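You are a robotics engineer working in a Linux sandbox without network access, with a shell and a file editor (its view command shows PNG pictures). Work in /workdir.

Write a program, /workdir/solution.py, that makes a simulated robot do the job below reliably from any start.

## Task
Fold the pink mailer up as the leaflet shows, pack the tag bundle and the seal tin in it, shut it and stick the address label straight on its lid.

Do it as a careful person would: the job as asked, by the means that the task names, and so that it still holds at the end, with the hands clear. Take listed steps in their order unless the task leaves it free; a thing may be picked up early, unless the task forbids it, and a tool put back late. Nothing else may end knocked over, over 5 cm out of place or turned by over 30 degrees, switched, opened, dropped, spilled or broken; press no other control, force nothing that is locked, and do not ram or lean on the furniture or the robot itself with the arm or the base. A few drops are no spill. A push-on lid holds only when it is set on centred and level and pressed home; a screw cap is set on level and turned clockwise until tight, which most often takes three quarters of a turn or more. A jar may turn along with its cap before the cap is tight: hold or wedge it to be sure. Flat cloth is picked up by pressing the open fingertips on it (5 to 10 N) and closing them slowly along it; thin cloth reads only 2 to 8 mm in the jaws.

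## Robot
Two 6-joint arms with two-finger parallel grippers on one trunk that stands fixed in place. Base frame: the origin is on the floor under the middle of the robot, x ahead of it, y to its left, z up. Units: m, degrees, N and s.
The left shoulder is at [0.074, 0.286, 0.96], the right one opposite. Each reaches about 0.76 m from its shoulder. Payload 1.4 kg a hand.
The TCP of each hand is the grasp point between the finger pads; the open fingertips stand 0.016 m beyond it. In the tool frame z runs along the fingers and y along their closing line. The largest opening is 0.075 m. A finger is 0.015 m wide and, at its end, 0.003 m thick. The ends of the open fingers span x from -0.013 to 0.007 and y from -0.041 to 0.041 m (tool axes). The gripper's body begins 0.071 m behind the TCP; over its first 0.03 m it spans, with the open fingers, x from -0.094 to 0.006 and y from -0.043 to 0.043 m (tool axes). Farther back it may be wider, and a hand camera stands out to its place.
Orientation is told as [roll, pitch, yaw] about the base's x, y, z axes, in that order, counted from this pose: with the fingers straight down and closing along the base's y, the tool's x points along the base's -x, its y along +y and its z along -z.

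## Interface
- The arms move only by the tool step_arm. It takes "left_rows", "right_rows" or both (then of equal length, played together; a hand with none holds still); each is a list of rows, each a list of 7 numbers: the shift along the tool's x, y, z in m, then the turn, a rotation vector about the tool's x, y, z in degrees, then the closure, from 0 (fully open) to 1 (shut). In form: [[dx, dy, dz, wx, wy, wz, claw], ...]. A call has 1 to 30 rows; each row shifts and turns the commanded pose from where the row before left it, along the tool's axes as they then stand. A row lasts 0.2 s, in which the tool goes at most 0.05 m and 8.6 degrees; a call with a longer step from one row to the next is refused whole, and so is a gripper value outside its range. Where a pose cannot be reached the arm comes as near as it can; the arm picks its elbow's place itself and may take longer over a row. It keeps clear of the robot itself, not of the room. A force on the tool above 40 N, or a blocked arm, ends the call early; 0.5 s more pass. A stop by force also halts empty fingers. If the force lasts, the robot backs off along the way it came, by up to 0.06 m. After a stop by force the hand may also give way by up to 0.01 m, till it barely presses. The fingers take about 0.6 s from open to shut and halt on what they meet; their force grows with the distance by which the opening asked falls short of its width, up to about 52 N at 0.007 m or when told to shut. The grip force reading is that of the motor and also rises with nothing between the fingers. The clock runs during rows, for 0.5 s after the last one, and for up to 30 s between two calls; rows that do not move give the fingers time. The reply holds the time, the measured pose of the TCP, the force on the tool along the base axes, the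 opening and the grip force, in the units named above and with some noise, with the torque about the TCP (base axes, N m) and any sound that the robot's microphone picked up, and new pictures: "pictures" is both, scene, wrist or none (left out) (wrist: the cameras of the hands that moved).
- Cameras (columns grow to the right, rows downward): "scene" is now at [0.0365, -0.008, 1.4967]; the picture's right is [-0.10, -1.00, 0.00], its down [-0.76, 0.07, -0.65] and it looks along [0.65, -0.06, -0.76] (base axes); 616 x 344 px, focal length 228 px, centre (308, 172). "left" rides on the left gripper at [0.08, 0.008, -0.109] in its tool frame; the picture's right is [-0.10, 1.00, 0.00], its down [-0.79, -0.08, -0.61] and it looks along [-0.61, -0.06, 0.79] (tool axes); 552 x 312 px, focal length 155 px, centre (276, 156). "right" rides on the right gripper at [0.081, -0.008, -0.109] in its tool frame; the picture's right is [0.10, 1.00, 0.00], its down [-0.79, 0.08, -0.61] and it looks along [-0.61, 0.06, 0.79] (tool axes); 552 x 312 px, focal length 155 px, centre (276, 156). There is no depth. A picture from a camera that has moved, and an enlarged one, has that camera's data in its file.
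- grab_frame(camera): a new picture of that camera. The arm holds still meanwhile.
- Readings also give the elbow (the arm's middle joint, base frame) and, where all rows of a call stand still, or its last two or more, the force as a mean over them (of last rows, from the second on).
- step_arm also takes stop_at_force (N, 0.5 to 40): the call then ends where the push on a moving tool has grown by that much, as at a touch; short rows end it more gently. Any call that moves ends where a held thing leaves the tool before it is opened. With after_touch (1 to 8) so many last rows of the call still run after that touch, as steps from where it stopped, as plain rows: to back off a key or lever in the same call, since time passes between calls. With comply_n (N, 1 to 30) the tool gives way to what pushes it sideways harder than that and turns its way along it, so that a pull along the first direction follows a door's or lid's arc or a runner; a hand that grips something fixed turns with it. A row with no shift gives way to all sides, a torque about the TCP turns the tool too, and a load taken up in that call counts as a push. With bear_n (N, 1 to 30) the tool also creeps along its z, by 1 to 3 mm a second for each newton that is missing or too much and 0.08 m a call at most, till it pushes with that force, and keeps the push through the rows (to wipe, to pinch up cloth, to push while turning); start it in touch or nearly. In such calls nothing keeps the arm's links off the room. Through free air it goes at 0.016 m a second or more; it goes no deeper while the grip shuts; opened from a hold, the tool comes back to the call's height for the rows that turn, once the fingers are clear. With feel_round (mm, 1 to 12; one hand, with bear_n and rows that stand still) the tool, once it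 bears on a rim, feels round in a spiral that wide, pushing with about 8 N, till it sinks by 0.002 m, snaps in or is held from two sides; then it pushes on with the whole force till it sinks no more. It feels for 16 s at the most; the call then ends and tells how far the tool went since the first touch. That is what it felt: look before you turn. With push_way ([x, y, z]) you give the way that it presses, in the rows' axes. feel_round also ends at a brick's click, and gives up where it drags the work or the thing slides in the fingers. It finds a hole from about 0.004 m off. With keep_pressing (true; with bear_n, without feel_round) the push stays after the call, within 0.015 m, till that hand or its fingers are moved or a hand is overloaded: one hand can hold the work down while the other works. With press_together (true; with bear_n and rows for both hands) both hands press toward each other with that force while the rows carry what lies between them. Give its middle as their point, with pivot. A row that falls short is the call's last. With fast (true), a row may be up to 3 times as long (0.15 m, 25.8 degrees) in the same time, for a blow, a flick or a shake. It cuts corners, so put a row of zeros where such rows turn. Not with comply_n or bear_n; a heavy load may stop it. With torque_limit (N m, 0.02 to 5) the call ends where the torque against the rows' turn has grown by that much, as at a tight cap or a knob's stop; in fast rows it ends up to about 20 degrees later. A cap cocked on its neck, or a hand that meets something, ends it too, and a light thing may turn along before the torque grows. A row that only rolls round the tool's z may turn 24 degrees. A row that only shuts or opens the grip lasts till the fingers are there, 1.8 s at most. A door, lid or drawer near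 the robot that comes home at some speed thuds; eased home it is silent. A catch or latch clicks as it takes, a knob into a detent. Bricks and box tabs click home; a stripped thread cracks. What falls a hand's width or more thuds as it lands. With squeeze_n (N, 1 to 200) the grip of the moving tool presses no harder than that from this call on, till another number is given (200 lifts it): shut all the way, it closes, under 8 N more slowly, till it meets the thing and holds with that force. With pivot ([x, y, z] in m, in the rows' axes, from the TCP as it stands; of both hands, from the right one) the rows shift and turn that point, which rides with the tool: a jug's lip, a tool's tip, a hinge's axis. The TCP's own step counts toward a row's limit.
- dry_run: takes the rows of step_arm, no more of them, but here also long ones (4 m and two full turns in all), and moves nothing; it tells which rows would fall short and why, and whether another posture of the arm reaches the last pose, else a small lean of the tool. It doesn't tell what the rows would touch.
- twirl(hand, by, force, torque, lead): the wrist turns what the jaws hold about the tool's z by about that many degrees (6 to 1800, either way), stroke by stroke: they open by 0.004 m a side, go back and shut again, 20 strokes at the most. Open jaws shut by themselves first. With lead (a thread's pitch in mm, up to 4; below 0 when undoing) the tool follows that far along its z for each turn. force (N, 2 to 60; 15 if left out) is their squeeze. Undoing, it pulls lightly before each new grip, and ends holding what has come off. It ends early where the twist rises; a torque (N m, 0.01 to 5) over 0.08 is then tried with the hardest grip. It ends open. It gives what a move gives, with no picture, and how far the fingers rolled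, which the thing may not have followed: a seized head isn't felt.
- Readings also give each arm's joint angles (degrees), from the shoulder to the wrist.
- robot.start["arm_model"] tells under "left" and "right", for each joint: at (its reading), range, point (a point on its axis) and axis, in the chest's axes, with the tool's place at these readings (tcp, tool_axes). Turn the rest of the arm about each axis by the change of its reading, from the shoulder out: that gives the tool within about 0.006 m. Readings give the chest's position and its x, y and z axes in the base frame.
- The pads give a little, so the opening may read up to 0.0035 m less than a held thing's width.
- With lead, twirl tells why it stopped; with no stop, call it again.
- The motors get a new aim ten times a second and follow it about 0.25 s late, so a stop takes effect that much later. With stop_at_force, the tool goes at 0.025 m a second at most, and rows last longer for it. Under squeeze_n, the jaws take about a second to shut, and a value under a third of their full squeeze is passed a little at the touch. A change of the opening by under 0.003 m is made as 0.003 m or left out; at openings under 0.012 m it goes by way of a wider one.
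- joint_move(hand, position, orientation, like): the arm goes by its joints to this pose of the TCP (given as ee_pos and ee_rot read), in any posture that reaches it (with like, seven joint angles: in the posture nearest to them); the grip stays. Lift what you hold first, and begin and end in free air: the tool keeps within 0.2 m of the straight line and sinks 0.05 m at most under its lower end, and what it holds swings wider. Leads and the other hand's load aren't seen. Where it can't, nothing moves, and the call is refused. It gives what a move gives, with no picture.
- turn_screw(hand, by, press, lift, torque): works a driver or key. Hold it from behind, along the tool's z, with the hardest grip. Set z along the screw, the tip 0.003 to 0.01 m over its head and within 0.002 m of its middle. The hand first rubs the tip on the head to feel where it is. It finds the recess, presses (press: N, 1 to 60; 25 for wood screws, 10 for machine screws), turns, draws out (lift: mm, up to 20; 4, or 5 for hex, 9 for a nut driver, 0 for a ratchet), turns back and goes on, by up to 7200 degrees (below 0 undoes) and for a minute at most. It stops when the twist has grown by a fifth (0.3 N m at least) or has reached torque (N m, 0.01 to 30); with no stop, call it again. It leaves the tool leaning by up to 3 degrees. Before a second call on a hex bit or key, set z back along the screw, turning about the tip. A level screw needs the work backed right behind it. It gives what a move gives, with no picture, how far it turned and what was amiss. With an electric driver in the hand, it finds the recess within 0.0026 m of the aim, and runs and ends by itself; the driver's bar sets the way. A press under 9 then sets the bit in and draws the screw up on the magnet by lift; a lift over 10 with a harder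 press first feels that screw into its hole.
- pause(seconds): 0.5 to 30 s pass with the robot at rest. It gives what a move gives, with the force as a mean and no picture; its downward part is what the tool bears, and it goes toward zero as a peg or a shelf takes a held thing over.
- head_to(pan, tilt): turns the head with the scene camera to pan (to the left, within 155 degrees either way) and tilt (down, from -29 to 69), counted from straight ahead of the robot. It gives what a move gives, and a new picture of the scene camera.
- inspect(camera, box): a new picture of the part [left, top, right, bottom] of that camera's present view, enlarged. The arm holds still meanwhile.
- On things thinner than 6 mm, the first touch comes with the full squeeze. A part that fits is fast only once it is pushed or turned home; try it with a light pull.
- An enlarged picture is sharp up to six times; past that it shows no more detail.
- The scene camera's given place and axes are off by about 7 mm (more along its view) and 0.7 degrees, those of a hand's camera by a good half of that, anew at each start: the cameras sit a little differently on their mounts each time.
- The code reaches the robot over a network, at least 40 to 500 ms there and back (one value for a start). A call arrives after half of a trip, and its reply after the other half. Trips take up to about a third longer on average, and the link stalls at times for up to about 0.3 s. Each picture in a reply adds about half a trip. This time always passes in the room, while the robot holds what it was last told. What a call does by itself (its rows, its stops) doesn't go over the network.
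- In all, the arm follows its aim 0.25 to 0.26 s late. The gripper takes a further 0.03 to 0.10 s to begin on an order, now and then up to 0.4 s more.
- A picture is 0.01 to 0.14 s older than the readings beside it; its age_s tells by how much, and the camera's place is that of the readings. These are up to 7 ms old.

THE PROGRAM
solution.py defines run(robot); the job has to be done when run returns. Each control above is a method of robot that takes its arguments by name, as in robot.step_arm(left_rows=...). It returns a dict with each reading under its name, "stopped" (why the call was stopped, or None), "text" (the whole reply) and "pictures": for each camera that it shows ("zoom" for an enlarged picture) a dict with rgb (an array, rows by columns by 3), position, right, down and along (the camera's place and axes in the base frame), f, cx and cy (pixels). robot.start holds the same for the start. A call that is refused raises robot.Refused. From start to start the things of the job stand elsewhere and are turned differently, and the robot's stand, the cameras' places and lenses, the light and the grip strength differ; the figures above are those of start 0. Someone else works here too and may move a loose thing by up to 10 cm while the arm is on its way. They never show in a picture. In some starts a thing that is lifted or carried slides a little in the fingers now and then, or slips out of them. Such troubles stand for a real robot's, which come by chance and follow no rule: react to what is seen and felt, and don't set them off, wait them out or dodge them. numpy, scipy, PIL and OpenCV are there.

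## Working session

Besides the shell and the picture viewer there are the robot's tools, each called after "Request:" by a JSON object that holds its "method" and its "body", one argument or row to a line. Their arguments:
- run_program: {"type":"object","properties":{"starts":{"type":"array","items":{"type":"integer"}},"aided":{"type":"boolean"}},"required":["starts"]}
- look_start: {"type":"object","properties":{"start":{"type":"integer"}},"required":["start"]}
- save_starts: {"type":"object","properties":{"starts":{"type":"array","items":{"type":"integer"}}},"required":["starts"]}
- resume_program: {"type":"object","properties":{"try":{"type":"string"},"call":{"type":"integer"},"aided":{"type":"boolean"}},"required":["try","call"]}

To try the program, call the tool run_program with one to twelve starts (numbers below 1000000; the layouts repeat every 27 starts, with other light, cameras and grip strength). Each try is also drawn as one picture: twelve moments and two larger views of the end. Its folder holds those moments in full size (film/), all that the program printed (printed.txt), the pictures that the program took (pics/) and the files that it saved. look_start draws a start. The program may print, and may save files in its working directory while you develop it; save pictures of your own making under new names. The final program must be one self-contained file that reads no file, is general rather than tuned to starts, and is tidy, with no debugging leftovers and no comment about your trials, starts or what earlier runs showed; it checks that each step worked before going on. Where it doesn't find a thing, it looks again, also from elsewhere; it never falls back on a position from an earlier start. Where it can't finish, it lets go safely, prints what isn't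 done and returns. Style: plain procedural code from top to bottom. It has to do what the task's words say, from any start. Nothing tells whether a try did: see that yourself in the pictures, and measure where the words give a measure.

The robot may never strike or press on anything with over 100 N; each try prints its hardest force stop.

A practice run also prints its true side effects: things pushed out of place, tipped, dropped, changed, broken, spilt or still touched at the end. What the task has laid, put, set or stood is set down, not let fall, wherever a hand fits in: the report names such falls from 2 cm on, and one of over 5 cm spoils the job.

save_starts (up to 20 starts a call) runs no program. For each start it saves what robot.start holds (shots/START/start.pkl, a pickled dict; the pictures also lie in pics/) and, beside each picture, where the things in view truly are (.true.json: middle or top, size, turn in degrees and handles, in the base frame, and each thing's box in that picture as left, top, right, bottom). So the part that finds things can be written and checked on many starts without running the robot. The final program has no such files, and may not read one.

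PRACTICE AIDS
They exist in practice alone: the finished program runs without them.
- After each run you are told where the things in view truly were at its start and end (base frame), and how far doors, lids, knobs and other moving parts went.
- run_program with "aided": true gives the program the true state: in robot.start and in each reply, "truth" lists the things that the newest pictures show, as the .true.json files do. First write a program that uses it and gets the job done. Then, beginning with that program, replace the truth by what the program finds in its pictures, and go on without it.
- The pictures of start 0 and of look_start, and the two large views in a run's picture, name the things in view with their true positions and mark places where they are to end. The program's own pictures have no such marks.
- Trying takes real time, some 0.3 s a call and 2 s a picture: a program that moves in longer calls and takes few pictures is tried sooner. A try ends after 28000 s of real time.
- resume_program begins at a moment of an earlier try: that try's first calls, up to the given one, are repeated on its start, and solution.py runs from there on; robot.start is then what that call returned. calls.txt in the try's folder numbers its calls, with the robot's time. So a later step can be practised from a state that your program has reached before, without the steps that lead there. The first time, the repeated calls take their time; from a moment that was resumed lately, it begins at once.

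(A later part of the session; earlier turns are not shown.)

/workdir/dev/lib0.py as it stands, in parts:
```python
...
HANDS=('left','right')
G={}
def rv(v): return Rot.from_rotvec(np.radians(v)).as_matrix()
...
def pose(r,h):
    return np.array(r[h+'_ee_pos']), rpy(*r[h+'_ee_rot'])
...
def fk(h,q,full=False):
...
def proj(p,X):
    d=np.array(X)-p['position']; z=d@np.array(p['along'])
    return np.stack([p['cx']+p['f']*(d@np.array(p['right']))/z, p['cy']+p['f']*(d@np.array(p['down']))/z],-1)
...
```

Request:
{"method": "run_program", "body": {
  "starts": [0,25,11],
  "aided": true
}}

```text
start 0: the program ran to its end; ended at 239 s after 65 calls; force stops 0; side effects: none; picture: runs/007_start0/film.png
truly, at the start (base frame, m): pink mailer middle [0.428, 0.124, 0.751], turned -103.0 degrees; tag bundle middle [0.436, -0.348, 0.768], turned -18.0 degrees; pink mailer inside top [0.432, 0.123, 0.752], turned -103.0 degrees; seal tin middle [0.412, -0.421, 0.767], turned -18.0 degrees; address label middle [0.464, -0.262, 0.834], turned -18.0 degrees; pink mailer right front ear middle [0.322, 0.038, 0.751], turned to -0.0 degrees (shut 90.0, open 0.0); pink mailer front wall middle [0.345, 0.143, 0.751], turned to 0.0 degrees (shut 90.0, open 0.0); pink mailer right outer wall middle [0.401, 0.012, 0.751], turned to -0.0 degrees (shut 90.0, open 0.0); pink mailer right wall top middle [0.394, -0.019, 0.751], turned to 0.0 degrees (shut 90.0, open 0.0); pink mailer right inner wall middle [0.387, -0.049, 0.751], turned to 0.0 degrees (shut 90.0, open 0.0); pink mailer right back ear middle [0.484, -0.001, 0.751], turned to 0.0 degrees (shut 90.0, open 0.0); pink mailer left front ear middle [0.371, 0.248, 0.751], turned to -0.0 degrees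 (shut 90.0, open 0.0); pink mailer back wall middle [0.511, 0.104, 0.751], turned to -0.0 degrees (shut 90.0, open 0.0); pink mailer left outer wall middle [0.454, 0.236, 0.751], turned to -0.0 degrees (shut 90.0, open 0.0); pink mailer left wall top middle [0.461, 0.266, 0.751], turned to 0.0 degrees (shut 90.0, open 0.0); label feeder middle [0.476, -0.223, 0.796], turned -18.0 degrees
truly, at the end (base frame, m): pink mailer middle [0.428, 0.124, 0.751], turned -103.0 degrees; tag bundle middle [0.436, -0.348, 0.768], turned -18.0 degrees; pink mailer inside top [0.432, 0.123, 0.752], turned -103.0 degrees; seal tin middle [0.412, -0.421, 0.767], turned -18.0 degrees; address label middle [0.464, -0.262, 0.834], turned -18.0 degrees; swap goods board middle [0.45, -0.305, 0.754], turned -18.0 degrees; label feeder middle [0.476, -0.223, 0.796], turned -18.0 degrees; pink mailer left front ear middle [0.371, 0.248, 0.751], turned to -0.0 degrees (shut 90.0, open 0.0); pink mailer left inner wall middle [0.468, 0.296, 0.751], turned to 0.0 degrees (shut 90.0, open 0.0); pink mailer left wall top middle [0.461, 0.266, 0.751], turned to 0.0 degrees (shut 90.0, open 0.0); desk top left drawer middle [0.512, 0.589, 0.636], slid to 0.0 (shut 0.0, open 0.33); desk top right drawer middle [0.512, -0.512, 0.636], slid to 0.0 (shut 0.0, open 0.33); pink mailer left outer wall middle [0.454, 0.236, 0.751], turned to -0.0 degrees (shut 90.0, open 0.0)
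truly, parts that move: pink mailer right front ear turns from 90 (shut) to 0 (open) degrees: -0 at the start, -0 to -0 on the way, -0 at the end; pink mailer front wall turns from 90 (shut) to 0 (open) degrees: 0 at the start, 0 to 0 on the way, 0 at the end; pink mailer right outer wall turns from 90 (shut) to 0 (open) degrees: -0 at the start, -0 to -0 on the way, -0 at the end; pink mailer right wall top turns from 90 (shut) to 0 (open) degrees: 0 at the start, 0 to 0 on the way, 0 at the end; pink mailer right inner wall turns from 90 (shut) to 0 (open) degrees: 0 at the start, 0 to 0 on the way, 0 at the end; pink mailer right back ear turns from 90 (shut) to 0 (open) degrees: 0 at the start, 0 to 0 on the way, 0 at the end; pink mailer left front ear turns from 90 (shut) to 0 (open) degrees: -0 at the start, -0 to -0 on the way, -0 at the end; pink mailer back wall turns from 90 (shut) to 0 (open) degrees: -0 at the start, -0 to -0 on the way, -0 at the end
rr [ 0.1 -0.7 -0.7] F [-2.2, -5.1, -0.4] gap 0.0 q [56. 42.  0. 78. 35. 93.  7.]
 right t 174.4 pos [0.3325 0.1065 0.8222] err [ 0.2 -1.1 -8.7] rerr [-0.9  0.9 -0.3] F [3.3, 4.6, -0.6] gap 0.0747 q [ 63.  41.   0.  90.  26.  98. -52.]
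 right t 180.2 pos [0.4427 0.2028 0.8388] err [-2.1  3.1  5. ] rerr [ 0.3 -0.1  0.9] F [-4.7, -8.0, 0.8] gap 0.0 q [ 55.  60.   0.  56.  29. 113.  85.]
 right t 184.3 pos [0.4894 0.0482 0.8855] err [ 0.8  3.1 -7.6] rerr [-0.7  0.2 -0.2] F [4.7, 3.6, -0.9] gap 0.0751 q [ 41.  42.   0.  74.  27.  91. -14.]
 right t 187.7 pos [0.3177 0.0109 0.8879] err [ 1.1 -3.2 -5.6] rerr [-1.2  0.3 -0.5] F [-0.7, -1.0, -2.4] gap 0.0 q [ 52.  38.   0.  75.  68.  81. -57.]
 right t 192.3 pos [0.4547 0.169  0.825 ] err [-1.4 -1.5  3.5] rerr [-0.1  0.1  0.2] F [-5.1, -5.7, 0.5] gap 0.0751 q [45. 63.  0. 51. 32. 85. 49.]
 right t 195.4 pos [0.3567 0.0731 0.8261] err [ 0.8  0.3 -6.2] rerr [-0.2  0.6  0.4] F [3.0, 2.3, -1.4] gap 0.0 q [ 53.  32.   0. 104.  21. 110. 101.]
 right t 197.8 pos [0.4276 0.1689 0.8336] err [-0.1 -2.7  2.3] rerr [-0.4  0.8  0.3] F [-3.3, -7.3, 1.0] gap 0.0751 q [ 58.  50.   0.  82.  12. 127. 112.]
 right t 203.5 pos [0.3361 0.0386 0.8573] err [ 1.9 -0.2  1.5] rerr [ 0.7  0.2 -0.4] F [-4.1, -4.6, -0.9] gap 0.0 q [ 53.  43.   0.  73.  57.  89. -26.]
 right t 207.5 pos [0.3814 0.2087 0.8306] err [ 2.  -1.2  4.7] rerr [0.5 0.  0.4] F [-3.3, -8.7, 1.7] gap 0.0747 q [ 63.  71.   0.  30.  54. 121.  59.]
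 right t 210.3 pos [0.3892 0.0123 0.8541] err [-0.1 -0.7 -8. ] rerr [-0.9  0.4 -0.2] F [-1.1, 0.8, -1.0] gap 0.0 q [33. 44.  0. 77. 50. 69. 34.]
 right t 216.0 pos [0.4839 0.0168 0.8533] err [-2.5  1.6 -9.3] rerr [-0.6  1.1 -0.2] F [5.8, 4.1, -1.0] gap 0.0751 q [  37.   53.    0.   56.   63.   78. -105.]
 right t 218.8 pos [0.4922 0.0599 0.8469] err [ 2.  -1.   4.5] rerr [ 0.4 -0.1  0.3] F [-5.5, -5.5, -1.3] gap 0.0 q [ 42.  62.   0.  42.  57.  85. -56.]
 right t 222.8 pos [0.3236 0.1561 0.8453] err [2.2 0.7 1.7] rerr [0.4 0.3 0.3] F [-1.8, -6.8, 0.2] gap 0.0751 q [ 69.  48.   0.  74.  34. 130.  52.]
 right t 226.1 pos [0.3218 0.086  0.8999] err [0.  0.5 1.1] rerr [ 0.1 -0.8 -0.1] F [-5.7, -8.0, -1.3] gap 0.0 q [56. 50.  0. 50. 71. 92.  5.]
 right t 230.1 pos [0.3339 0.1428 0.9068] err [ 0.7 -0.8  1.4] rerr [0.  0.3 0.3] F [-1.3, -5.6, -0.6] gap 0.0744 q [ 66.  35.   0.  83.  35. 129.  83.]
 right t 233.2 pos [0.32   0.162  0.8809] err [0.4 1.4 3.3] rerr [-0.2 -0.6 -0.3] F [-4.2, -4.9, -0.8] gap 0.0 q [55. 48.  0. 62. 47. 82. 40.]

start 25: the program ran to its end; ended at 227 s after 65 calls; force stops 0; side effects: none; picture: runs/007_start25/film.png
truly, at the start (base frame, m): pink mailer middle [0.433, 0.135, 0.751], turned -70.0 degrees; tag bundle middle [0.457, -0.258, 0.768], turned -177.0 degrees; pink mailer inside top [0.436, 0.136, 0.752], turned -70.0 degrees; seal tin middle [0.454, -0.181, 0.767], turned -177.0 degrees; address label middle [0.461, -0.349, 0.834], turned -177.0 degrees; pink mailer front wall middle [0.353, 0.106, 0.751], turned to 0.0 degrees (shut 90.0, open 0.0); pink mailer right front ear middle [0.391, 0.005, 0.751], turned to -0.0 degrees (shut 90.0, open 0.0); pink mailer left front ear middle [0.317, 0.208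, 0.751], turned to -0.0 degrees (shut 90.0, open 0.0); label feeder middle [0.463, -0.389, 0.796], turned -177.0 degrees; pink mailer right outer wall middle [0.472, 0.027, 0.751], turned to -0.0 degrees (shut 90.0, open 0.0); pink mailer left outer wall middle [0.393, 0.243, 0.751], turned to -0.0 degrees (shut 90.0, open 0.0); pink mailer right wall top middle [0.482, -0.003, 0.751], turned to 0.0 degrees (shut 90.0, open 0.0); pink mailer left wall top middle [0.383, 0.272, 0.751], turned to 0.0 degrees (shut 90.0, open 0.0); pink mailer right inner wall middle [0.493, -0.032, 0.751], turned to 0.0 degrees (shut 90.0, open 0.0); pink mailer left inner wall middle [0.372, 0.301, 0.751], turned to 0.0 degrees (shut 90.0, open 0.0); pink mailer back wall middle [0.513, 0.164, 0.751], turned to -0.0 degrees (shut 90.0, open 0.0)
truly, at the end (base frame, m): pink mailer middle [0.433, 0.135, 0.751], turned -70.0 degrees; tag bundle middle [0.457, -0.258, 0.768], turned -177.0 degrees; pink mailer inside top [0.436, 0.136, 0.752], turned -70.0 degrees; seal tin middle [0.454, -0.181, 0.767], turned -177.0 degrees; address label middle [0.461, -0.349, 0.834], turned -177.0 degrees; label feeder middle [0.463, -0.389, 0.796], turned -177.0 degrees; swap goods board middle [0.459, -0.303, 0.754], turned -177.0 degrees; pink mailer left inner wall middle [0.372, 0.301, 0.751], turned to 0.0 degrees (shut 90.0, open 0.0); pink mailer left wall top middle [0.383, 0.272, 0.751], turned to 0.0 degrees (shut 90.0, open 0.0); pink mailer left outer wall middle [0.393, 0.243, 0.751], turned to -0.0 degrees (shut 90.0, open 0.0); pink mailer left front ear middle [0.317, 0.208, 0.751], turned to -0.0 degrees (shut 90.0, open 0.0); pink mailer left back ear middle [0.474, 0.265,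 0.751], turned to 0.0 degrees (shut 90.0, open 0.0); desk top left drawer middle [0.512, 0.589, 0.636], slid to 0.0 (shut 0.0, open 0.33); desk top right drawer middle [0.512, -0.512, 0.636], slid to 0.0 (shut 0.0, open 0.33)
truly, parts that move: pink mailer front wall turns from 90 (shut) to 0 (open) degrees: 0 at the start, 0 to 0 on the way, 0 at the end; pink mailer right front ear turns from 90 (shut) to 0 (open) degrees: -0 at the start, -0 to -0 on the way, -0 at the end; pink mailer left front ear turns from 90 (shut) to 0 (open) degrees: -0 at the start, -0 to -0 on the way, -0 at the end; pink mailer right outer wall turns from 90 (shut) to 0 (open) degrees: -0 at the start, -0 to -0 on the way, -0 at the end; pink mailer left outer wall turns from 90 (shut) to 0 (open) degrees: -0 at the start, -0 to -0 on the way, -0 at the end; pink mailer right wall top turns from 90 (shut) to 0 (open) degrees: 0 at the start, 0 to 0 on the way, 0 at the end; pink mailer left wall top turns from 90 (shut) to 0 (open) degrees: 0 at the start, 0 to 0 on the way, 0 at the end; pink mailer right inner wall turns from 90 (shut) to 0 (open) degrees: 0 at the start, 0 to 0 on the way, 0 at the end
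 rerr [ 0.7 -0.1  0.9] F [-5.5, -7.6, -0.1] gap 0.0 q [ 55.  64.   0.  48.  33. 113.  86.]
 right t 168.0 pos [0.4946 0.0598 0.8837] err [ 1.   3.7 -9.4] rerr [-0.3  0.3  0.1] F [0.6, 1.9, -1.3] gap 0.0749 q [ 41.  45.   0.  69.  29.  91. -14.]
 right t 171.2 pos [0.3233 0.0237 0.8881] err [ 1.7 -1.4 -5.4] rerr [-1.   0.5 -0.6] F [-1.1, -2.3, -2.4] gap 0.0 q [ 52.  41.   0.  69.  70.  80. -57.]
 right t 175.7 pos [0.4627 0.1814 0.827 ] err [ 1.6 -0.1  5.5] rerr [ 0.4 -0.2  0.6] F [-7.3, -7.1, 0.9] gap 0.0749 q [46. 68.  0. 41. 37. 84. 49.]
 right t 178.6 pos [0.3624 0.0865 0.8273] err [ 1.5  2.7 -5. ] rerr [-0.1  0.3  0.6] F [2.9, 4.4, -2.1] gap 0.0 q [ 54.  34.   0. 100.  22. 110. 102.]
 right t 180.8 pos [0.4323 0.1803 0.8356] err [-0.4 -2.3  4.3] rerr [-0.1  0.6  0.5] F [-2.2, -4.6, 2.0] gap 0.0749 q [ 59.  52.   0.  78.  14. 127. 112.]
 right t 186.3 pos [0.3414 0.0492 0.8578] err [ 2.2 -0.6  2. ] rerr [ 0.8  0.3 -0.2] F [-3.6, -5.7, -0.6] gap 0.0 q [ 53.  45.   0.  68.  59.  88. -26.]
 right t 189.9 pos [0.392  0.0249 0.8548] err [-2.3  0.9 -7.3] rerr [-0.8  0.2  0.8] F [6.4, 4.2, -0.6] gap 0.0749 q [34. 46.  0. 72. 51. 69. 34.]
 right t 195.4 pos [0.4887 0.0277 0.8526] err [ -2.7   1.5 -10. ] rerr [-0.7  1.2 -0. ] F [2.7, 2.4, -1.1] gap 0.0 q [  38.   57.    0.   49.   66.   78. -105.]
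 right t 198.0 pos [0.498  0.0721 0.845 ] err [2.8 0.2 2.6] rerr [ 0.6 -0.2  0.6] F [-7.8, -7.4, -1.9] gap 0.0749 q [ 42.  68.   0.  30.  62.  85. -56.]
 right t 201.9 pos [0.3271 0.1669 0.847 ] err [0.7 0.5 3.4] rerr [ 0.7 -0.   0.5] F [-1.5, -8.1, 0.6] gap 0.0 q [ 69.  50.   0.  70.  36. 130.  51.]
 right t 205.0 pos [0.3256 0.0984 0.9021] err [-1.2  1.9  3.3] rerr [ 0.5 -0.8  0.1] F [-5.1, -6.9, -2.9] gap 0.0749 q [56. 55.  0. 41. 75. 92.  5.]
 right t 208.8 pos [0.3393 0.1534 0.9076] err [ 1.1 -1.2  2.2] rerr [0.1 0.4 0.2] F [-1.7, -4.4, 0.3] gap 0.0 q [ 66.  38.   0.  78.  37. 129.  83.]
 right t 211.7 pos [0.3243 0.1742 0.8816] err [-0.3  2.6  4. ] rerr [ 0.5 -0.7 -0.3] F [-5.8, -6.7, -0.8] gap 0.0749 q [55. 51.  0. 57. 49. 81. 41.]
 right t 213.7 pos [0.3144 0.077  0.8842] err [-2.   1.2 -4.5] rerr [-0.5  0.9 -0. ] F [2.2, 3.1, -0.3] gap 0.0 q [52. 34.  0. 83. 45. 89. 34.]
 right t 216.6 pos [0.3509 0.0588 0.8785] err [-2.5  2.4 -5.8] rerr [-0.9  0.7  0.8] F [2.6, 5.3, -0.6] gap 0.0749 q [48. 26.  0. 99. 31. 97. 77.]
 right t 222.1 pos [0.4087 0.0483 0.8524] err [2.5 2.1 4.2] rerr [ 0.  -0.2 -0.6] F [0.9, 1.1, 1.2] gap 0.0 q [ 52.  31.   0. 106.   7.  99. -61.]

start 11: the program ran to its end; ended at 237 s after 65 calls; force stops 0; side effects: none; picture: runs/007_start11/film.png
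truly, at the start (base frame, m): pink mailer middle [0.455, 0.035, 0.751], turned -88.0 degrees; tag bundle middle [0.707, -0.144, 0.769], turned -179.0 degrees; pink mailer inside top [0.459, 0.035, 0.752], turned -88.0 degrees; seal tin middle [0.706, -0.067, 0.769], turned -179.0 degrees; pink mailer front wall middle [0.37, 0.032, 0.751], turned to -0.0 degrees (shut 90.0, open 0.0); pink mailer right front ear middle [0.374, -0.076, 0.751], turned to -0.0 degrees (shut 90.0, open 0.0); pink mailer left front ear middle [0.368, 0.14, 0.751], turned to -0.0 degrees (shut 90.0, open 0.0); pink mailer right inner wall middle [0.459, -0.142, 0.751], turned to 0.0 degrees (shut 90.0, open 0.0); pink mailer right wall top middle [0.459, -0.112, 0.751], turned to 0.0 degrees (shut 90.0, open 0.0); pink mailer right outer wall middle [0.458, -0.08, 0.751], turned to 0.0 degrees (shut 90.0, open 0.0); pink mailer left outer wall middle [0.451, 0.15, 0.751], turned to -0.0 degrees (shut 90.0, open 0.0); pink mailer left wall top middle [0.451, 0.181, 0.751], turned to 0.0 degrees (shut 90.0, open 0.0); pink mailer left inner wall middle [0.45, 0.212, 0.751], turned to 0.0 degrees (shut 90.0, open 0.0); pink mailer right back ear middle [0.541, -0.071, 0.751], turned to 0.0 degrees (shut 90.0, open 0.0); pink mailer back wall middle [0.54, 0.037, 0.751], turned to 0.0 degrees (shut 90.0, open 0.0); pink mailer left back ear middle [0.535, 0.145, 0.751], turned to -0.0 degrees (shut 90.0, open 0.0)
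truly, at the end (base frame, m): pink mailer middle [0.455, 0.035, 0.751], turned -88.0 degrees; tag bundle middle [0.707, -0.144, 0.769], turned -179.0 degrees; pink mailer inside top [0.459, 0.035, 0.752], turned -88.0 degrees; seal tin middle [0.706, -0.067, 0.769], turned -179.0 degrees; address label middle [0.709, -0.234, 0.835], turned -179.0 degrees; pink mailer right inner wall middle [0.459, -0.142, 0.751], turned to 0.0 degrees (shut 90.0, open 0.0); pink mailer right front ear middle [0.374, -0.076, 0.751], turned to -0.0 degrees (shut 90.0, open 0.0); pink mailer left inner wall middle [0.45, 0.212, 0.751], turned to 0.0 degrees (shut 90.0, open 0.0); pink mailer right wall top middle [0.459, -0.112, 0.751], turned to 0.0 degrees (shut 90.0, open 0.0)
truly, parts that move: pink mailer front wall turns from 90 (shut) to 0 (open) degrees: -0 at the start, -0 to -0 on the way, -0 at the end; pink mailer right front ear turns from 90 (shut) to 0 (open) degrees: -0 at the start, -0 to -0 on the way, -0 at the end; pink mailer left front ear turns from 90 (shut) to 0 (open) degrees: -0 at the start, -0 to -0 on the way, -0 at the end; pink mailer right inner wall turns from 90 (shut) to 0 (open) degrees: 0 at the start, 0 to 0 on the way, 0 at the end; pink mailer right wall top turns from 90 (shut) to 0 (open) degrees: 0 at the start, 0 to 0 on the way, 0 at the end; pink mailer right outer wall turns from 90 (shut) to 0 (open) degrees: 0 at the start, 0 to 0 on the way, 0 at the end; pink mailer left outer wall turns from 90 (shut) to 0 (open) degrees: -0 at the start, -0 to -0 on the way, -0 at the end; pink mailer left wall top turns from 90 (shut) to 0 (open) degrees: 0 at the start, 0 to 0 on the way, 0 at the end
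p 0.0 q [ 23.  17.   0. 126.  -5.  61. -67.]
 right t 174.0 pos [ 0.4613 -0.0043  0.8335] err [-1.2 -0.8  2. ] rerr [-0.4 -0.2  0.3] F [-3.6, -1.7, 1.3] gap 0.0748 q [ 24.  38.   0. 104.   4.  66.  78.]
 right t 176.9 pos [ 0.4161 -0.0392  0.8257] err [ 0.2  0.3 -5.3] rerr [-0.1  1.   0.2] F [3.5, 3.0, -1.1] gap 0.0 q [ 39.  24.   0. 120.   4. 112.  78.]
 right t 181.1 pos [ 0.5052 -0.0415  0.8498] err [-0.5  0.4  2.3] rerr [ 0.  -0.1 -0.2] F [-11.7, -6.5, -1.5] gap 0.0751 q [ 31.  60.   0.  44.  62.  90. -13.]
 right t 183.9 pos [0.3657 0.0275 0.8478] err [ 1.5 -2.5 -5.4] rerr [-0.8  0.7  0.3] F [5.5, 2.5, -0.5] gap 0.0 q [46. 32.  0. 95. 29. 88. -2.]
 right t 188.6 pos [ 0.5425 -0.0864  0.8464] err [-2.8  3.5 -3. ] rerr [0.2 0.8 0. ] F [4.3, 4.0, 1.2] gap 0.0748 q [  36.   69.    0.   35.   80.  115. -104.]
 right t 191.8 pos [0.3605 0.0176 0.8251] err [ 1.2 -1.  -5.8] rerr [-1.1  0.5 -0.1] F [3.6, 3.0, -1.2] gap 0.0 q [ 53.  29.   0. 109.  18.  94. -61.]
 right t 197.8 pos [0.4703 0.1117 0.8378] err [-1.5  1.   4. ] rerr [0.4 0.  1. ] F [-4.4, -4.8, 0.7] gap 0.0751 q [ 46.  46.   0.  82.  14. 107.  78.]
 right t 202.1 pos [ 0.5117 -0.044   0.8785] err [ -3.9  -0.1 -14.6] rerr [-0.8  1.5 -0.5] F [-0.3, 0.9, -3.0] gap 0.0 q [ 30.  35.   0.  86.  23.  85. -22.]
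 right t 205.1 pos [0.5132 0.0227 0.8497] err [ 1.4 -1.   4.9] rerr [ 0.8  0.1 -0.5] F [-6.3, -5.8, 0.1] gap 0.0751 q [ 40.  60.   0.  44.  57.  92. -58.]
 right t 208.2 pos [ 0.3477 -0.0759  0.8901] err [ 4.1 -1.  -3.4] rerr [-0.5  0.2 -0.4] F [3.8, 3.1, -0.8] gap 0.0 q [ 40.  28.   0.  90.  65.  80. -69.]
 right t 213.0 pos [0.4816 0.0774 0.8251] err [-1.5 -4.1  3.6] rerr [0.2 0.9 0.2] F [-5.0, -3.8, 1.7] gap 0.0748 q [36. 52.  0. 71. 24. 79. 41.]
 right t 216.3 pos [ 0.3817 -0.0158  0.829 ] err [-1.2  0.4 -3.3] rerr [-0.1  1.   0.1] F [-0.2, -2.8, -1.2] gap 0.0 q [ 41.  22.   0. 119.  12. 104.  90.]
 right t 219.0 pos [0.4542 0.0796 0.8331] err [-0.5 -3.   1.8] rerr [-0.2  0.8  0.4] F [-2.1, -4.3, 1.6] gap 0.0751 q [ 49.  39.   0. 104.  -4. 121. 103.]
 right t 224.8 pos [ 0.3619 -0.0501  0.8577] err [0.7 0.1 1.9] rerr [ 0.9  0.2 -0.7] F [-2.7, -3.5, 0.3] gap 0.0 q [ 42.  32.   0.  91.  50.  87. -36.]
 right t 229.0 pos [0.4076 0.1205 0.8287] err [ 1.2 -0.4  2.8] rerr [0.4 0.1 0.4] F [-3.1, -6.6, 0.6] gap 0.0751 q [ 55.  48.   0.  75.  28. 118.  51.]
 right t 232.1 pos [ 0.4174 -0.0793  0.864 ] err [ 1.1 -3.3  1.9] rerr [-0.1 -0.7 -0.5] F [-4.7, -1.4, -0.1] gap 0.0 q [21. 40.  0. 82. 52. 67. 21.]
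```

```bash
cd /workdir; ls -la runs/*/cal.pkl
```

```text
-rw-r--r-- 1 agent agent 33602332 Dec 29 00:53 runs/007_start0/cal.pkl
-rw-r--r-- 1 agent agent 33602393 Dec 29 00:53 runs/007_start11/cal.pkl
-rw-r--r-- 1 agent agent 33602033 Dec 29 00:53 runs/007_start25/cal.pkl
```

```bash
cd /workdir; cat > dev/vis0.py <<'E'
from scipy.ndimage import map_coordinates
TABLE=0.750; CARD=0.0015
def mirrored(half): return half+[(-x,y) for x,y in half[::-1]]
PANELS={}
def add_panel(name,parent,at,axis,poly,free):
    PANELS[name]=dict(parent=parent,at=np.array([*at,0])/1000.,axis=np.array([*axis,0.]),poly=np.c_[np.array(poly,float),np.zeros(len(poly))]/1000.,free=free)
add_panel('base',None,(0,0),(1,0),[(85.8,-56),(85.8,56),(-85.8,56),(-85.8,-56)],[])
add_panel('front','base',(0,-56),(-1,0),mirrored([(83.5,-56),(83.5,-113.3),(11.2,-113.3),(8.6,-107.2),(4.2,-103.9)]),range(1,8))
add_panel('back','base',(0,56),(1,0),mirrored([(83.5,56),(83.5,113.8)]),[])
add_panel('lid','back',(0,113.8),(1,0),mirrored([(78,113.8),(78,223.4)]),[])
add_panel('tuck','lid',(0,223.4),(1,0),mirrored([(73.3,223.4),(73.3,255),(71.6,263),(66.8,270.6),(60,275.5),(51.5,277.3)]),range(0,11))
for s,k in ((1,'R'),(-1,'L')):
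    def sided(poly,t=1): return [(s*x,t*y) for x,y in poly]
    ear=[(83.5,58.5),(135.3,58.5),(135.3,96.3),(110.5,110.7),(83.5,112.2)]
    add_panel('fear'+k,'front',(s*83.5,0),(0,-s),sided(ear,-1),range(4))
    add_panel('bear'+k,'back',(s*83.5,0),(0,-s),sided(ear),range(4))
    add_panel('outer'+k,'base',(s*85.8,0),(0,-s),sided([(85.8,-56.8),(143.8,-56.8),(143.8,56.8),(85.8,56.8)]),[0,2])
    add_panel('top'+k,'outer'+k,(s*143.8,0),(0,-s),sided([(143.8,-54),(148.6,-53.5),(148.6,53.5),(143.8,54)]),[0,2])
    add_panel('inner'+k,'top'+k,(s*148.6,0),(0,-s),sided([(148.6,-53.5),(205.3,-50.7),(205.3,50.7),(148.6,53.5)]),range(3))
    add_panel('wing'+k,'lid',(s*78,0),(0,-s),sided([(78,115),(93,121.3),(102.5,128.5),(113,140.5),(127.4,163),(127.4,202),(78,219.8)]),range(6))
NAMES=list(PANELS)
def turn(axis,deg):
    a=np.radians(deg); x,y,z=axis; K=np.array([[0,-z,y],[z,0,-x],[-y,x,0.]])
    return np.eye(3)+np.sin(a)*K+(1-np.cos(a))*K@K
def frames(box):
    F={}
    for n,P in PANELS.items():
        if P['parent'] is None: F[n]=(box['R'],box['p']); continue
        R,t=F[P['parent']]; H=turn(P['axis'],box.get(n,0))
        F[n]=(R@H,t+R@(P['at']-H@P['at']))
    return F
def flat_box(x,y,yaw): return dict(p=np.array([x,y,TABLE+CARD/2]),R=turn((0,0,1),yaw))
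def camera(pic):
    return dict(p=np.array(pic['position'],float),R=Rot.from_matrix(np.array([pic['right'],pic['down'],pic['along']]).T).as_matrix(),f=pic['f'],c=np.array([pic['cx'],pic['cy']])-0.5,rgb=pic['rgb'])
def project(cam,X):
    d=(X-cam['p'])@cam['R']
    return cam['c']+cam['f']*d[...,:2]/np.maximum(d[...,2:],1e-3)
def ground(cam,uv,z):
    d=np.concatenate([(np.asarray(uv,float)-cam['c'])/cam['f'],np.ones(np.shape(uv)[:-1]+(1,))],-1)@cam['R'].T
    return cam['p']+d*((z-cam['p'][2])/d[...,2:])
def classes(rgb):
    a=cv2.GaussianBlur(rgb.astype('f4'),(0,0),0.7); r,g,b=a[...,0],a[...,1],a[...,2]
    rg=(r-g)/(r+g+20); bg=(b-g)/(b+g+20)
    lit=np.clip((r-45)/20,0,1)
    pink=np.clip((rg-0.04)/0.05,0,1)*np.clip((bg+0.16)/0.14,0,1)*lit
    wood=np.clip((rg-0.04)/0.05,0,1)*np.clip((-0.02-bg)/0.14,0,1)*lit
    return pink,wood
def edge_samples(step):
    S=[]
    for k,(n,P) in enumerate(PANELS.items()):
        poly=P['poly']; area=np.cross(poly,np.roll(poly,-1,0))[:,2].sum()
        for i in range(len(poly)):
            a,b=poly[i],poly[(i+1)%len(poly)]; L=np.linalg.norm(b-a); m=int(round(L/step)); t=(b-a)/L
            out=np.sign(area)*np.array([t[1],-t[0],0])
            S+=[(k,*(a+(b-a)*(j+0.5)/m),*t,*out) for j in range(m)]
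    S=np.array(S); return S[:,0].astype(int),S[:,1:4],S[:,4:7],S[:,7:10]
SAMPLES=edge_samples(0.005)
def placed(box):
    F=frames(box); k,X,T,O=SAMPLES
    R=np.array([F[n][0] for n in NAMES])[k]; t=np.array([F[n][1] for n in NAMES])[k]
    return np.einsum('nij,nj->ni',R,X)+t,R
def silhouette(box,cam,shape):
    m=np.zeros(shape[:2],'u1')
    for n,(R,t) in frames(box).items():
        X=PANELS[n]['poly']@R.T+t
        if ((X-cam['p'])@cam['R'][:,2]).min()>0.01: cv2.fillPoly(m,[np.round(project(cam,X)*16).astype('i4')],1,shift=4)
    return m
def sample(img,uv): return map_coordinates(img,[uv[...,1],uv[...,0]],order=1,cval=0.0)
def match_outline(box,cam,reach):
    if 'pink' not in cam: cam['pink'],cam['wood']=classes(cam['rgb'])
    X,R=placed(box); k,_,T,O=SAMPLES; N=R[:,:,2]
    lift=N*np.sign(np.sum(N*(cam['p']-X),1))[:,None]*CARD/2; X=X+lift
    uv=project(cam,X); t=project(cam,X+1e-3*np.einsum('nij,nj->ni',R,T))-uv; o=project(cam,X+1e-3*np.einsum('nij,nj->ni',R,O))-uv
    n=np.c_[t[:,1],-t[:,0]]; n/=np.linalg.norm(n,axis=1,keepdims=True)+1e-9; n*=np.sign(np.sum(n*o,1))[:,None]
    H,W=cam['pink'].shape; sil=silhouette(box,cam,(H,W)).astype('f4')
    depth=(X-cam['p'])@cam['R'][:,2]
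    ok=(depth>0.03)&(uv[:,0]>3)&(uv[:,0]<W-4)&(uv[:,1]>3)&(uv[:,1]<H-4)&(sample(sil,uv+2.5*n)<0.1)&(sample(sil,uv+5*n)<0.1)&(sample(sil,uv-2.5*n)>0.9)
    i=np.flatnonzero(ok); s=np.arange(-reach-4,reach+4.1,0.5)
    P=uv[i,None]+s[None,:,None]*n[i,None]; pk=sample(cam['pink'],P); wd=sample(cam['wood'],P)
    cp=np.cumsum(pk,1); cw=np.cumsum(wd,1); j=np.arange(8,len(s)-8)
    score=(cp[:,j]-cp[:,j-7])/7*(cw[:,j+7]-cw[:,j])/7
    b=np.argmax(score*(1-0.3*(s[j]/reach)**2),1); q=score[np.arange(len(i)),b]; b=j[b]
    win=b[:,None]+np.arange(-5,6); rows=np.arange(len(i))[:,None]
    frac=pk[rows,win]/(pk[rows,win]+wd[rows,win]+1e-3)
    off=s[b]-2.75+0.5*frac.sum(1)
    good=q>0.4; i=i[good]
    return dict(i=i,uv=uv[i]+off[good,None]*n[i],n=n[i],lift=lift[i],tried=int(ok.sum()))
def fit(make,x,sigma,reaches,prior=None):
    x=np.array(x,float); sigma=np.array(sigma,float); x0=x.copy() if prior is None else prior
    for reach in reaches:
        box,cams=make(x); M=[match_outline(box,c,reach) for c in cams]
        def resid(x):
            box,cams=make(x); X=placed(box)[0]
            return np.concatenate([np.sum((project(c,X[m['i']]+m['lift'])-m['uv'])*m['n'],1) for c,m in zip(cams,M)])
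        r=resid(x); J=np.array([(resid(x+np.eye(len(x))[k]*sigma[k]*0.01)-r)/0.01 for k in range(len(x))]).T
        d=np.zeros(len(x))
        for scale in (max(reach/2,1),max(reach/4,0.8),max(reach/8,0.6)):
            w=1/(1+((r+J@d)/scale)**2)**2/ max(scale,1.5)**2
            A=J.T@(J*w[:,None])+np.eye(len(x)); d=-np.linalg.solve(A,J.T@(w*r)+(x-x0)/sigma)
        x=x+d*sigma
    e=r+J@d
    return x,dict(n=int((abs(e)<1.2).sum()),tried=sum(m['tried'] for m in M),rms=float(np.median(abs(e))) if len(e) else 9,sd=np.sqrt(np.diag(np.linalg.inv(A)))*sigma,M=M)
def moved(cam,x,about):
    Q=rv(x[3:6]); return dict(cam,R=Q@cam['R'],p=about+Q@(cam['p']-about)+x[:3])
def draw(box,cam,M=None,k=2):
    im=cv2.resize(np.ascontiguousarray(cam['rgb']),None,fx=k,fy=k,interpolation=cv2.INTER_CUBIC)
    for n,(R,t) in frames(box).items():
        X=PANELS[n]['poly']@R.T+t
        if ((X-cam['p'])@cam['R'][:,2]).min()>0.01: cv2.polylines(im,[np.round(((project(cam,X)+0.5)*k-0.5)*16).astype('i4')],True,(0,255,0),1,cv2.LINE_AA,4)
    if M:
        for u in M['uv']: cv2.circle(im,tuple(np.round((u+0.5)*k-0.5).astype(int)),1,(0,0,255),-1)
    return im
E
cat > dev/cal1.py <<'E'
import sys
exec(open('dev/lib0.py').read()); exec(open('dev/vis0.py').read())
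for st in (0,25,11):
    C=pickle.load(open(f'runs/007_start{st}/cal.pkl','rb')); m=C['T']['pink mailer']; box=flat_box(*m['centre'][:2],m['yaw'])
    out=[];ims=[]
    for d in C['D']:
        h=d['h']; cam=camera(d['r']['pictures'][h]); cam['pink'],cam['wood']=classes(cam['rgb']); p,R=pose(d['r'],h)
        t=time.time()
        x,info=fit(lambda x:(box,[moved(cam,x,p)]),np.zeros(6),[.01]*3+[4]*3,[20,20,12,8,4,3,3])
        c2=moved(cam,x,p); out.append(dict(h=h,x=x,n=info['n'],sd=info['sd'],r={k:v for k,v in d['r'].items() if k not in('pictures','truth')},qp=d['qp'],cmd=d['cmd'],cam={k:cam[k] for k in 'pR'},cam2={k:c2[k] for k in 'pR'}))
        if st==0: print(h,(x[:3]*1000).round(1),x[3:].round(1),info['n'],info['tried'],round(info['rms'],2),(info['sd']*[1e3,1e3,1e3,1,1,1]).round(1),round(time.time()-t,2))
        ims.append(draw(box,c2,info['M'][0],1))
    pickle.dump(dict(out=out,model=C['start']['arm_model']),open(f'/tmp/cal{st}.pkl','wb'))
    if st==0: Image.fromarray(np.vstack([np.hstack(ims[k:k+3]) for k in (0,3,30,33)])).save('/tmp/m.png')
E
python3 dev/cal1.py | awk 'NR%2==0'
```

```text
left [ 3.8  3.3 -0.9] [ 0.6  0.2 -2.3] 174 236 0.18 [0.5 0.9 0.6 0.2 0.1 0.2] 0.03
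left [-0.9 -1.9  0.6] [ 0.7  2.  -2.5] 203 262 0.21 [0.8 1.1 1.1 0.2 0.2 0.2] 0.03
left [-0.1 -1.6 -0.5] [ 1.5  1.8 -2. ] 221 308 0.19 [0.4 0.6 0.6 0.2 0.1 0.1] 0.03
left [ 1.7  4.5 -1.5] [ 1.   0.3 -2.3] 181 258 0.23 [0.3 0.8 0.5 0.2 0.1 0.2] 0.03
left [2.  0.2 0.1] [-0.2  0.9 -2.5] 193 310 0.27 [0.6 0.9 0.5 0.2 0.3 0.1] 0.03
left [ 0.8  3.2 -0.9] [ 0.7  0.7 -2.2] 209 276 0.21 [0.7 1.4 0.7 0.3 0.2 0.2] 0.03
left [ 0.3 -1.4  0.9] [-0.1  1.6 -2.3] 193 302 0.27 [0.6 1.  0.6 0.2 0.2 0.2] 0.03
left [-1.3 -1.1 -1.8] [ 0.7  0.6 -2.6] 252 300 0.22 [0.8 0.9 1.  0.2 0.2 0.2] 0.03
left [ 1.4  3.2 -0.9] [ 1.7  0.9 -2. ] 184 242 0.19 [0.4 1.  0.5 0.2 0.2 0.2] 0.03
left [-0.6 -1.5 -0.4] [ 0.2  0.4 -2.8] 234 296 0.22 [0.9 1.1 1.2 0.2 0.2 0.2] 0.03
left [-0.9 -2.6 -0.5] [-0.9 -1.1 -2.4] 187 257 0.17 [0.6 1.4 1.1 0.2 0.2 0.2] 0.03
left [-0.3 -0.9  0.4] [-1.1 -0.5 -2.2] 220 297 0.25 [0.4 0.9 0.7 0.3 0.1 0.1] 0.03
left [-1.6  3.5 -1. ] [ 1.2  1.9 -2.1] 185 223 0.2 [0.7 1.9 0.5 0.3 0.2 0.3] 0.03
left [ 2.6  2.2 -2.2] [ 1.7 -0.3 -1.9] 178 217 0.17 [0.7 1.7 1.1 0.3 0.2 0.3] 0.03
left [ 2.7  1.3 -1.4] [ 1.1  0.9 -2. ] 161 233 0.25 [0.4 0.9 0.3 0.3 0.2 0.1] 0.03
right [-2.5  3.5  6.1] [ 0.4 -2.9 -1.3] 179 256 0.21 [0.5 1.1 0.6 0.2 0.2 0.2] 0.03
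right [-10.5   5.2  10.5] [ 0.5 -1.7 -1.9] 178 243 0.21 [0.6 0.4 1.1 0.2 0.3 0.2] 0.03
right [-3.7  6.2  4.8] [ 0.7 -3.1 -1.6] 188 274 0.22 [0.5 0.6 1.5 0.2 0.2 0.1] 0.03
right [-2.8  5.4  9. ] [ 0.5 -2.1 -1.7] 189 297 0.38 [0.6 0.8 1.2 0.3 0.2 0.2] 0.03
right [-9.8  2.8 11.3] [ 0.7 -2.  -2. ] 207 301 0.23 [0.6 0.5 0.9 0.2 0.2 0.2] 0.03
right [-3.9 -2.7  5.9] [ 0.2 -1.2 -2. ] 156 240 0.18 [0.5 0.6 0.5 0.2 0.2 0.1] 0.03
right [-1.7  2.1  7. ] [ 0.2 -1.9 -2.4] 205 240 0.28 [0.5 1.  1.1 0.2 0.2 0.2] 0.03
right [-9.7  2.6  8.3] [ 1.3 -1.9 -1.8] 149 204 0.23 [0.6 0.7 0.5 0.1 0.2 0.2] 0.03
right [0.3 4.6 3.1] [-0.7 -3.5 -1.7] 164 208 0.23 [0.7 0.9 1.4 0.2 0.2 0.1] 0.03
right [-2.1  0.5  9. ] [ 1.1 -2.4 -1.8] 185 239 0.27 [0.4 0.9 0.8 0.2 0.2 0.2] 0.03
right [-0.7  5.3  4.7] [-0.5 -3.1 -1.9] 197 282 0.21 [0.5 0.7 1.2 0.2 0.2 0.1] 0.03
right [1.9 1.1 1.9] [-1.2 -1.9 -1.6] 196 306 0.23 [0.7 0.6 0.9 0.2 0.3 0.1] 0.03
right [-4.5  2.8  8. ] [-0.7 -2.5 -2.3] 126 234 0.18 [0.7 0.8 0.4 0.3 0.2 0.2] 0.03
right [-2.2  6.4  3. ] [ 0.  -3.  -1.6] 204 277 0.21 [0.7 1.  1.4 0.3 0.2 0.1] 0.03
right [-1.5  2.   3.9] [-0.1 -1.9 -2. ] 221 274 0.2 [0.5 1.1 1.  0.2 0.2 0.1] 0.03
```

View /tmp/m.png

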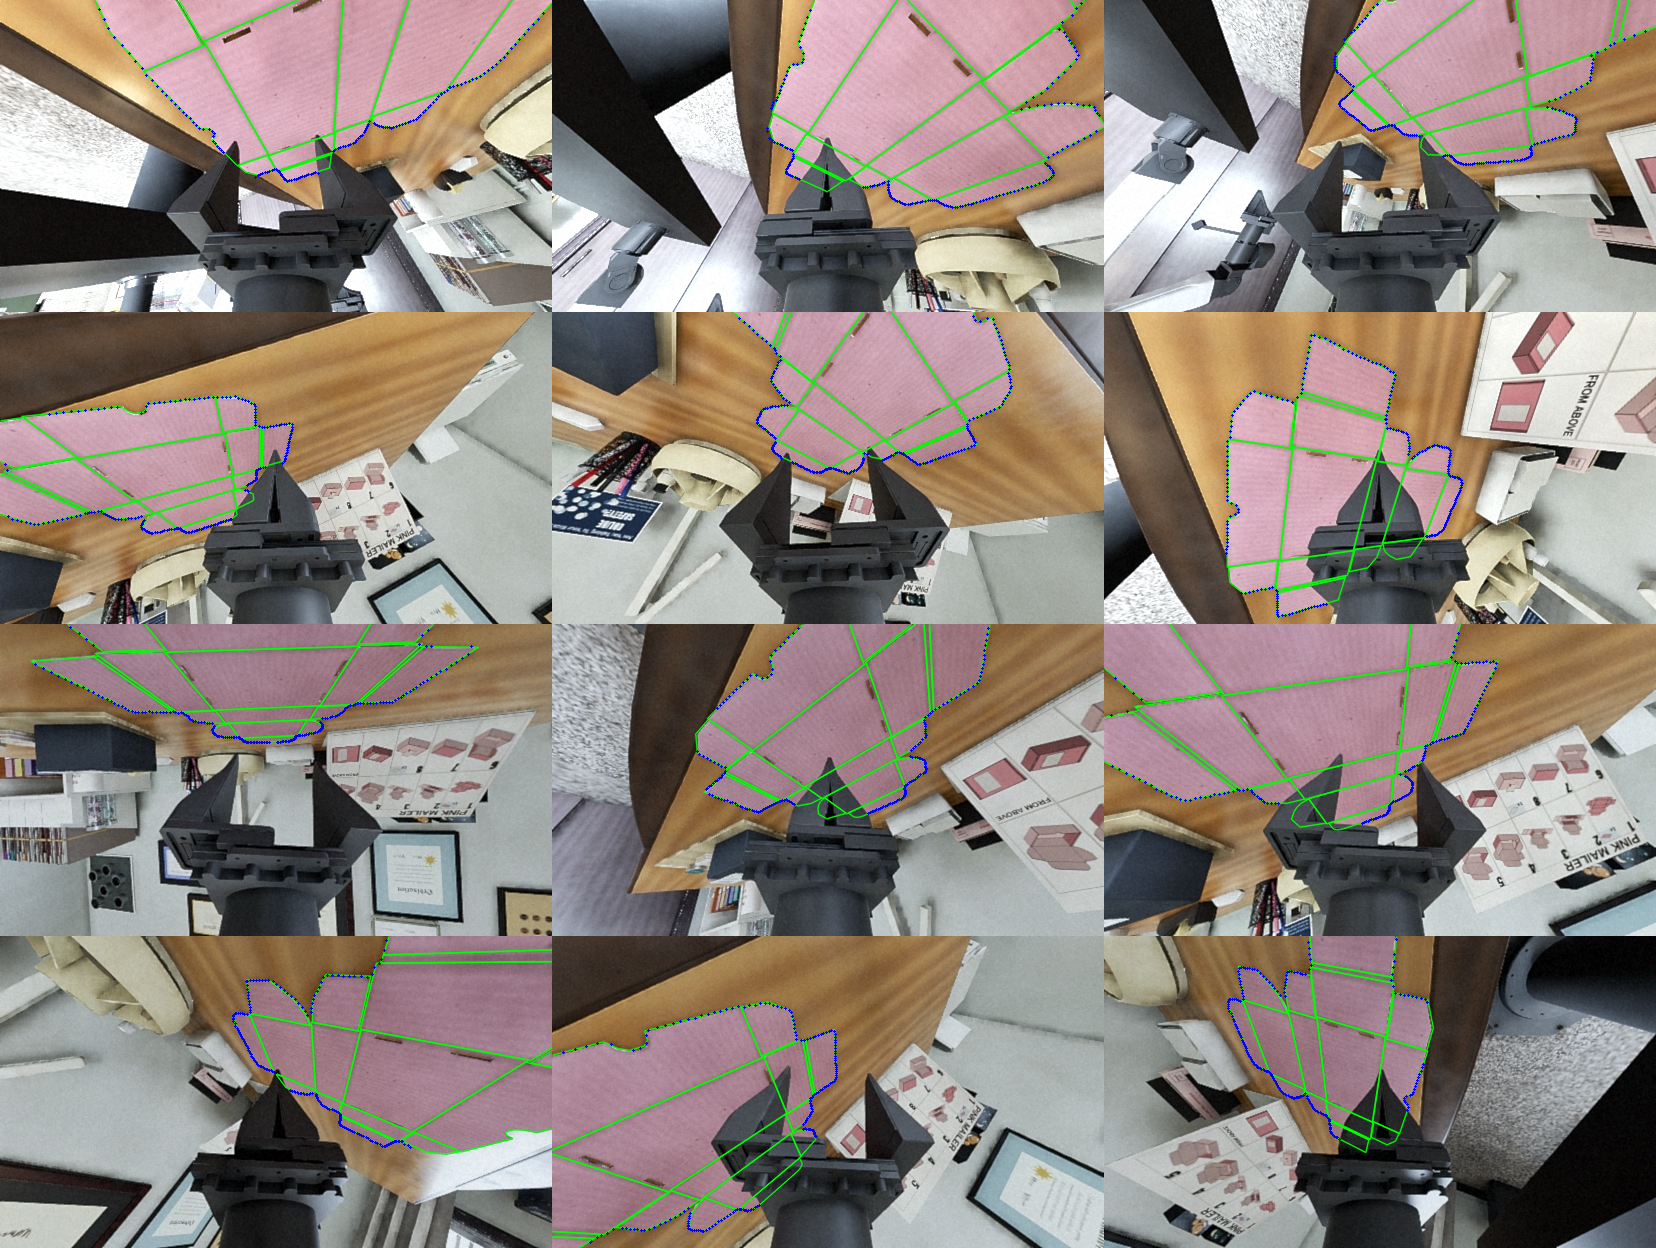

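```bash
cd /workdir; cat > dev/cal2.py <<'E'
exec(open('dev/lib0.py').read())
JI=[0,1,3,4,5,6]
def feats(h,o):
    q=o['r'][h+'_joint angles']; P,R,ax,pt=fk(h,q,True); p,Rt=pose(o['r'],h)
    J=np.vstack([np.cross(ax,p-pt).T*1000*np.pi/180,ax.T])[:,JI]
    ms=[(1.2,(pt[1]+pt[3])/2,1),(1.0,(pt[3]+pt[4])/2,3),(0.4,pt[5],4),(0.4,pt[6],5),(0.7,p+Rt@[-0.04,0,-0.1],6)]
    tau=np.array([sum(np.cross(c-pt[j],[0,0,-9.81*m])@ax[j] for m,c,k in ms if k>=j) for j in JI])
    dq=np.sign(np.array(q)-o['qp'])[JI]
    M=np.zeros((6,6)); M[:3,:3]=Rt; M[3:,3:]=Rt
    return J,tau,dq,M,p
for st in (0,25,11):
    C=pickle.load(open(f'/tmp/cal{st}.pkl','rb')); G['model']=C['model']
    for h in HANDS:
        O=[o for o in C['out'] if o['h']==h and o['n']>100]
        y=np.concatenate([o['x']*[1e3,1e3,1e3,1,1,1] for o in O]); F=[feats(h,o) for o in O]
        w=np.tile([1,1,1,4,4,4],len(O))
        for name in ('off','off+grav','off+sgn','off+grav+sgn','off+grav+dir','all'):
            A=[];pr=[]
            for J,tau,dq,M,p in F:
                a=[J,M]; pr=[2]*6+[3]*3+[.4]*3
                if 'grav' in name or name=='all': a.append(J*tau); pr+=[1]*6
                if 'sgn' in name or name=='all': a.append(J*np.tanh(tau/0.05)); pr+=[1]*6
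                if 'dir' in name or name=='all': a.append(J*dq); pr+=[1]*6
                A.append(np.hstack(a))
            A=np.vstack(A); x=np.linalg.solve(A.T@(A*w[:,None]**2)+np.diag(0.5/np.array(pr)**2),A.T@(y*w**2)); e=(y-A@x).reshape(-1,6)
            print(st,h,name,len(O),'rms',e.std(0).round(2))
        print(x.reshape(-1,6).round(2))
E
python3 dev/cal2.py
```

```text
0 left off 30 rms [1.24 2.06 1.   0.24 0.28 0.24]
0 left off+grav 30 rms [1.07 2.06 0.63 0.19 0.18 0.23]
0 left off+sgn 30 rms [1.13 2.04 0.94 0.22 0.2  0.23]
0 left off+grav+sgn 30 rms [1.05 2.05 0.63 0.19 0.18 0.22]
0 left off+grav+dir 30 rms [0.95 0.98 0.65 0.19 0.18 0.18]
0 left all 30 rms [0.9  0.98 0.65 0.19 0.18 0.18]
[[ 0.07  0.61 -1.26  0.37  0.05 -2.28]
 [ 1.41 -0.02  0.06  0.26  0.6   0.1 ]
 [ 0.   -0.03  0.19  0.26  0.72  0.  ]
 [ 0.    0.15 -0.32  0.13  0.04  0.08]
 [-0.26 -0.03 -0.04 -0.04 -0.02 -0.05]]
0 right off 30 rms [1.73 1.69 1.36 0.22 0.28 0.32]
0 right off+grav 30 rms [1.63 1.48 1.28 0.26 0.24 0.32]
0 right off+sgn 30 rms [1.74 1.68 1.4  0.23 0.24 0.31]
0 right off+grav+sgn 30 rms [1.61 1.47 1.29 0.25 0.23 0.3 ]
0 right off+grav+dir 30 rms [1.34 1.33 1.15 0.27 0.22 0.27]
0 right all 30 rms [1.35 1.35 1.15 0.26 0.22 0.27]
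[[ 1.22 -1.33  0.58 -2.17  2.63  2.24]
 [-2.57 -1.09 -6.92  0.1   0.16  0.12]
 [ 0.    0.07  0.24 -0.01  0.38 -0.  ]
 [ 0.   -0.33  0.14 -0.38  0.12 -0.26]
 [-0.12 -0.14 -0.12 -0.06  0.01 -0.05]]
25 left off 30 rms [1.25 2.68 1.18 0.25 0.29 0.23]
25 left off+grav 30 rms [0.97 2.69 0.67 0.27 0.2  0.22]
25 left off+sgn 30 rms [1.09 2.64 1.14 0.23 0.27 0.21]
25 left off+grav+sgn 30 rms [0.94 2.68 0.68 0.26 0.21 0.2 ]
25 left off+grav+dir 30 rms [1.3  1.8  0.69 0.27 0.19 0.17]
25 left all 30 rms [1.27 1.79 0.69 0.25 0.21 0.15]
[[-1.25  1.08 -0.94  1.1  -0.92  3.64]
 [-3.34  2.4  -1.52 -0.1   0.12 -0.15]
 [ 0.   -0.04  0.05  0.45 -1.16  0.  ]
 [ 0.    0.27 -0.23  0.09  0.26  0.07]
 [-0.26 -0.05 -0.01  0.04 -0.02 -0.03]]
25 right off 30 rms [1.96 2.28 1.34 0.24 0.23 0.27]
25 right off+grav 30 rms [1.71 2.23 1.25 0.32 0.16 0.26]
25 right off+sgn 30 rms [1.96 2.3  1.33 0.21 0.24 0.26]
25 right off+grav+sgn 30 rms [1.65 2.23 1.27 0.3  0.18 0.26]
25 right off+grav+dir 30 rms [1.22 1.95 1.17 0.29 0.19 0.25]
25 right all 30 rms [1.21 1.95 1.18 0.29 0.2  0.24]
[[-0.29  1.39 -1.99  2.57  2.19 -1.23]
 [ 2.84 -2.27 -4.02 -0.3  -0.03 -0.05]
 [ 0.   -0.02  0.01  0.61 -0.21  0.  ]
 [ 0.    0.35 -0.5   0.66  0.09 -0.03]
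 [-0.18 -0.    0.1   0.07 -0.13 -0.04]]
11 left off 26 rms [2.   2.69 1.83 0.33 0.3  0.34]
11 left off+grav 26 rms [2.08 2.55 1.51 0.29 0.29 0.34]
11 left off+sgn 26 rms [2.   2.61 1.79 0.31 0.27 0.34]
11 left off+grav+sgn 26 rms [2.05 2.55 1.51 0.29 0.28 0.33]
11 left off+grav+dir 26 rms [1.6  1.66 1.44 0.32 0.27 0.37]
11 left all 26 rms [1.56 1.65 1.44 0.32 0.27 0.37]
[[-0.29  1.83 -1.98  0.96  0.33 -2.74]
 [ 1.41 -0.35 -2.21 -0.34 -0.12  0.15]
 [ 0.   -0.06  0.16  0.17 -0.4   0.01]
 [ 0.    0.46 -0.49  0.18  0.09  0.43]
 [-0.29 -0.06 -0.    0.06 -0.04  0.09]]
11 right off 27 rms [2.29 2.96 2.07 0.35 0.39 0.42]
11 right off+grav 27 rms [1.66 2.98 1.63 0.47 0.24 0.41]
11 right off+sgn 27 rms [2.26 2.89 2.03 0.37 0.34 0.41]
11 right off+grav+sgn 27 rms [1.68 2.99 1.62 0.44 0.25 0.39]
11 right off+grav+dir 27 rms [1.47 2.33 1.52 0.48 0.3  0.37]
11 right all 27 rms [1.5  2.34 1.52 0.47 0.3  0.35]
[[-0.58  2.09 -2.53  3.18  0.63 -3.33]
 [ 1.9   1.42 -2.34 -0.25  0.25 -0.11]
 [ 0.   -0.07  0.11  0.68 -1.89 -0.01]
 [ 0.    0.52 -0.63  0.12  0.18 -0.24]
 [-0.24 -0.03  0.    0.01 -0.27 -0.14]]
```

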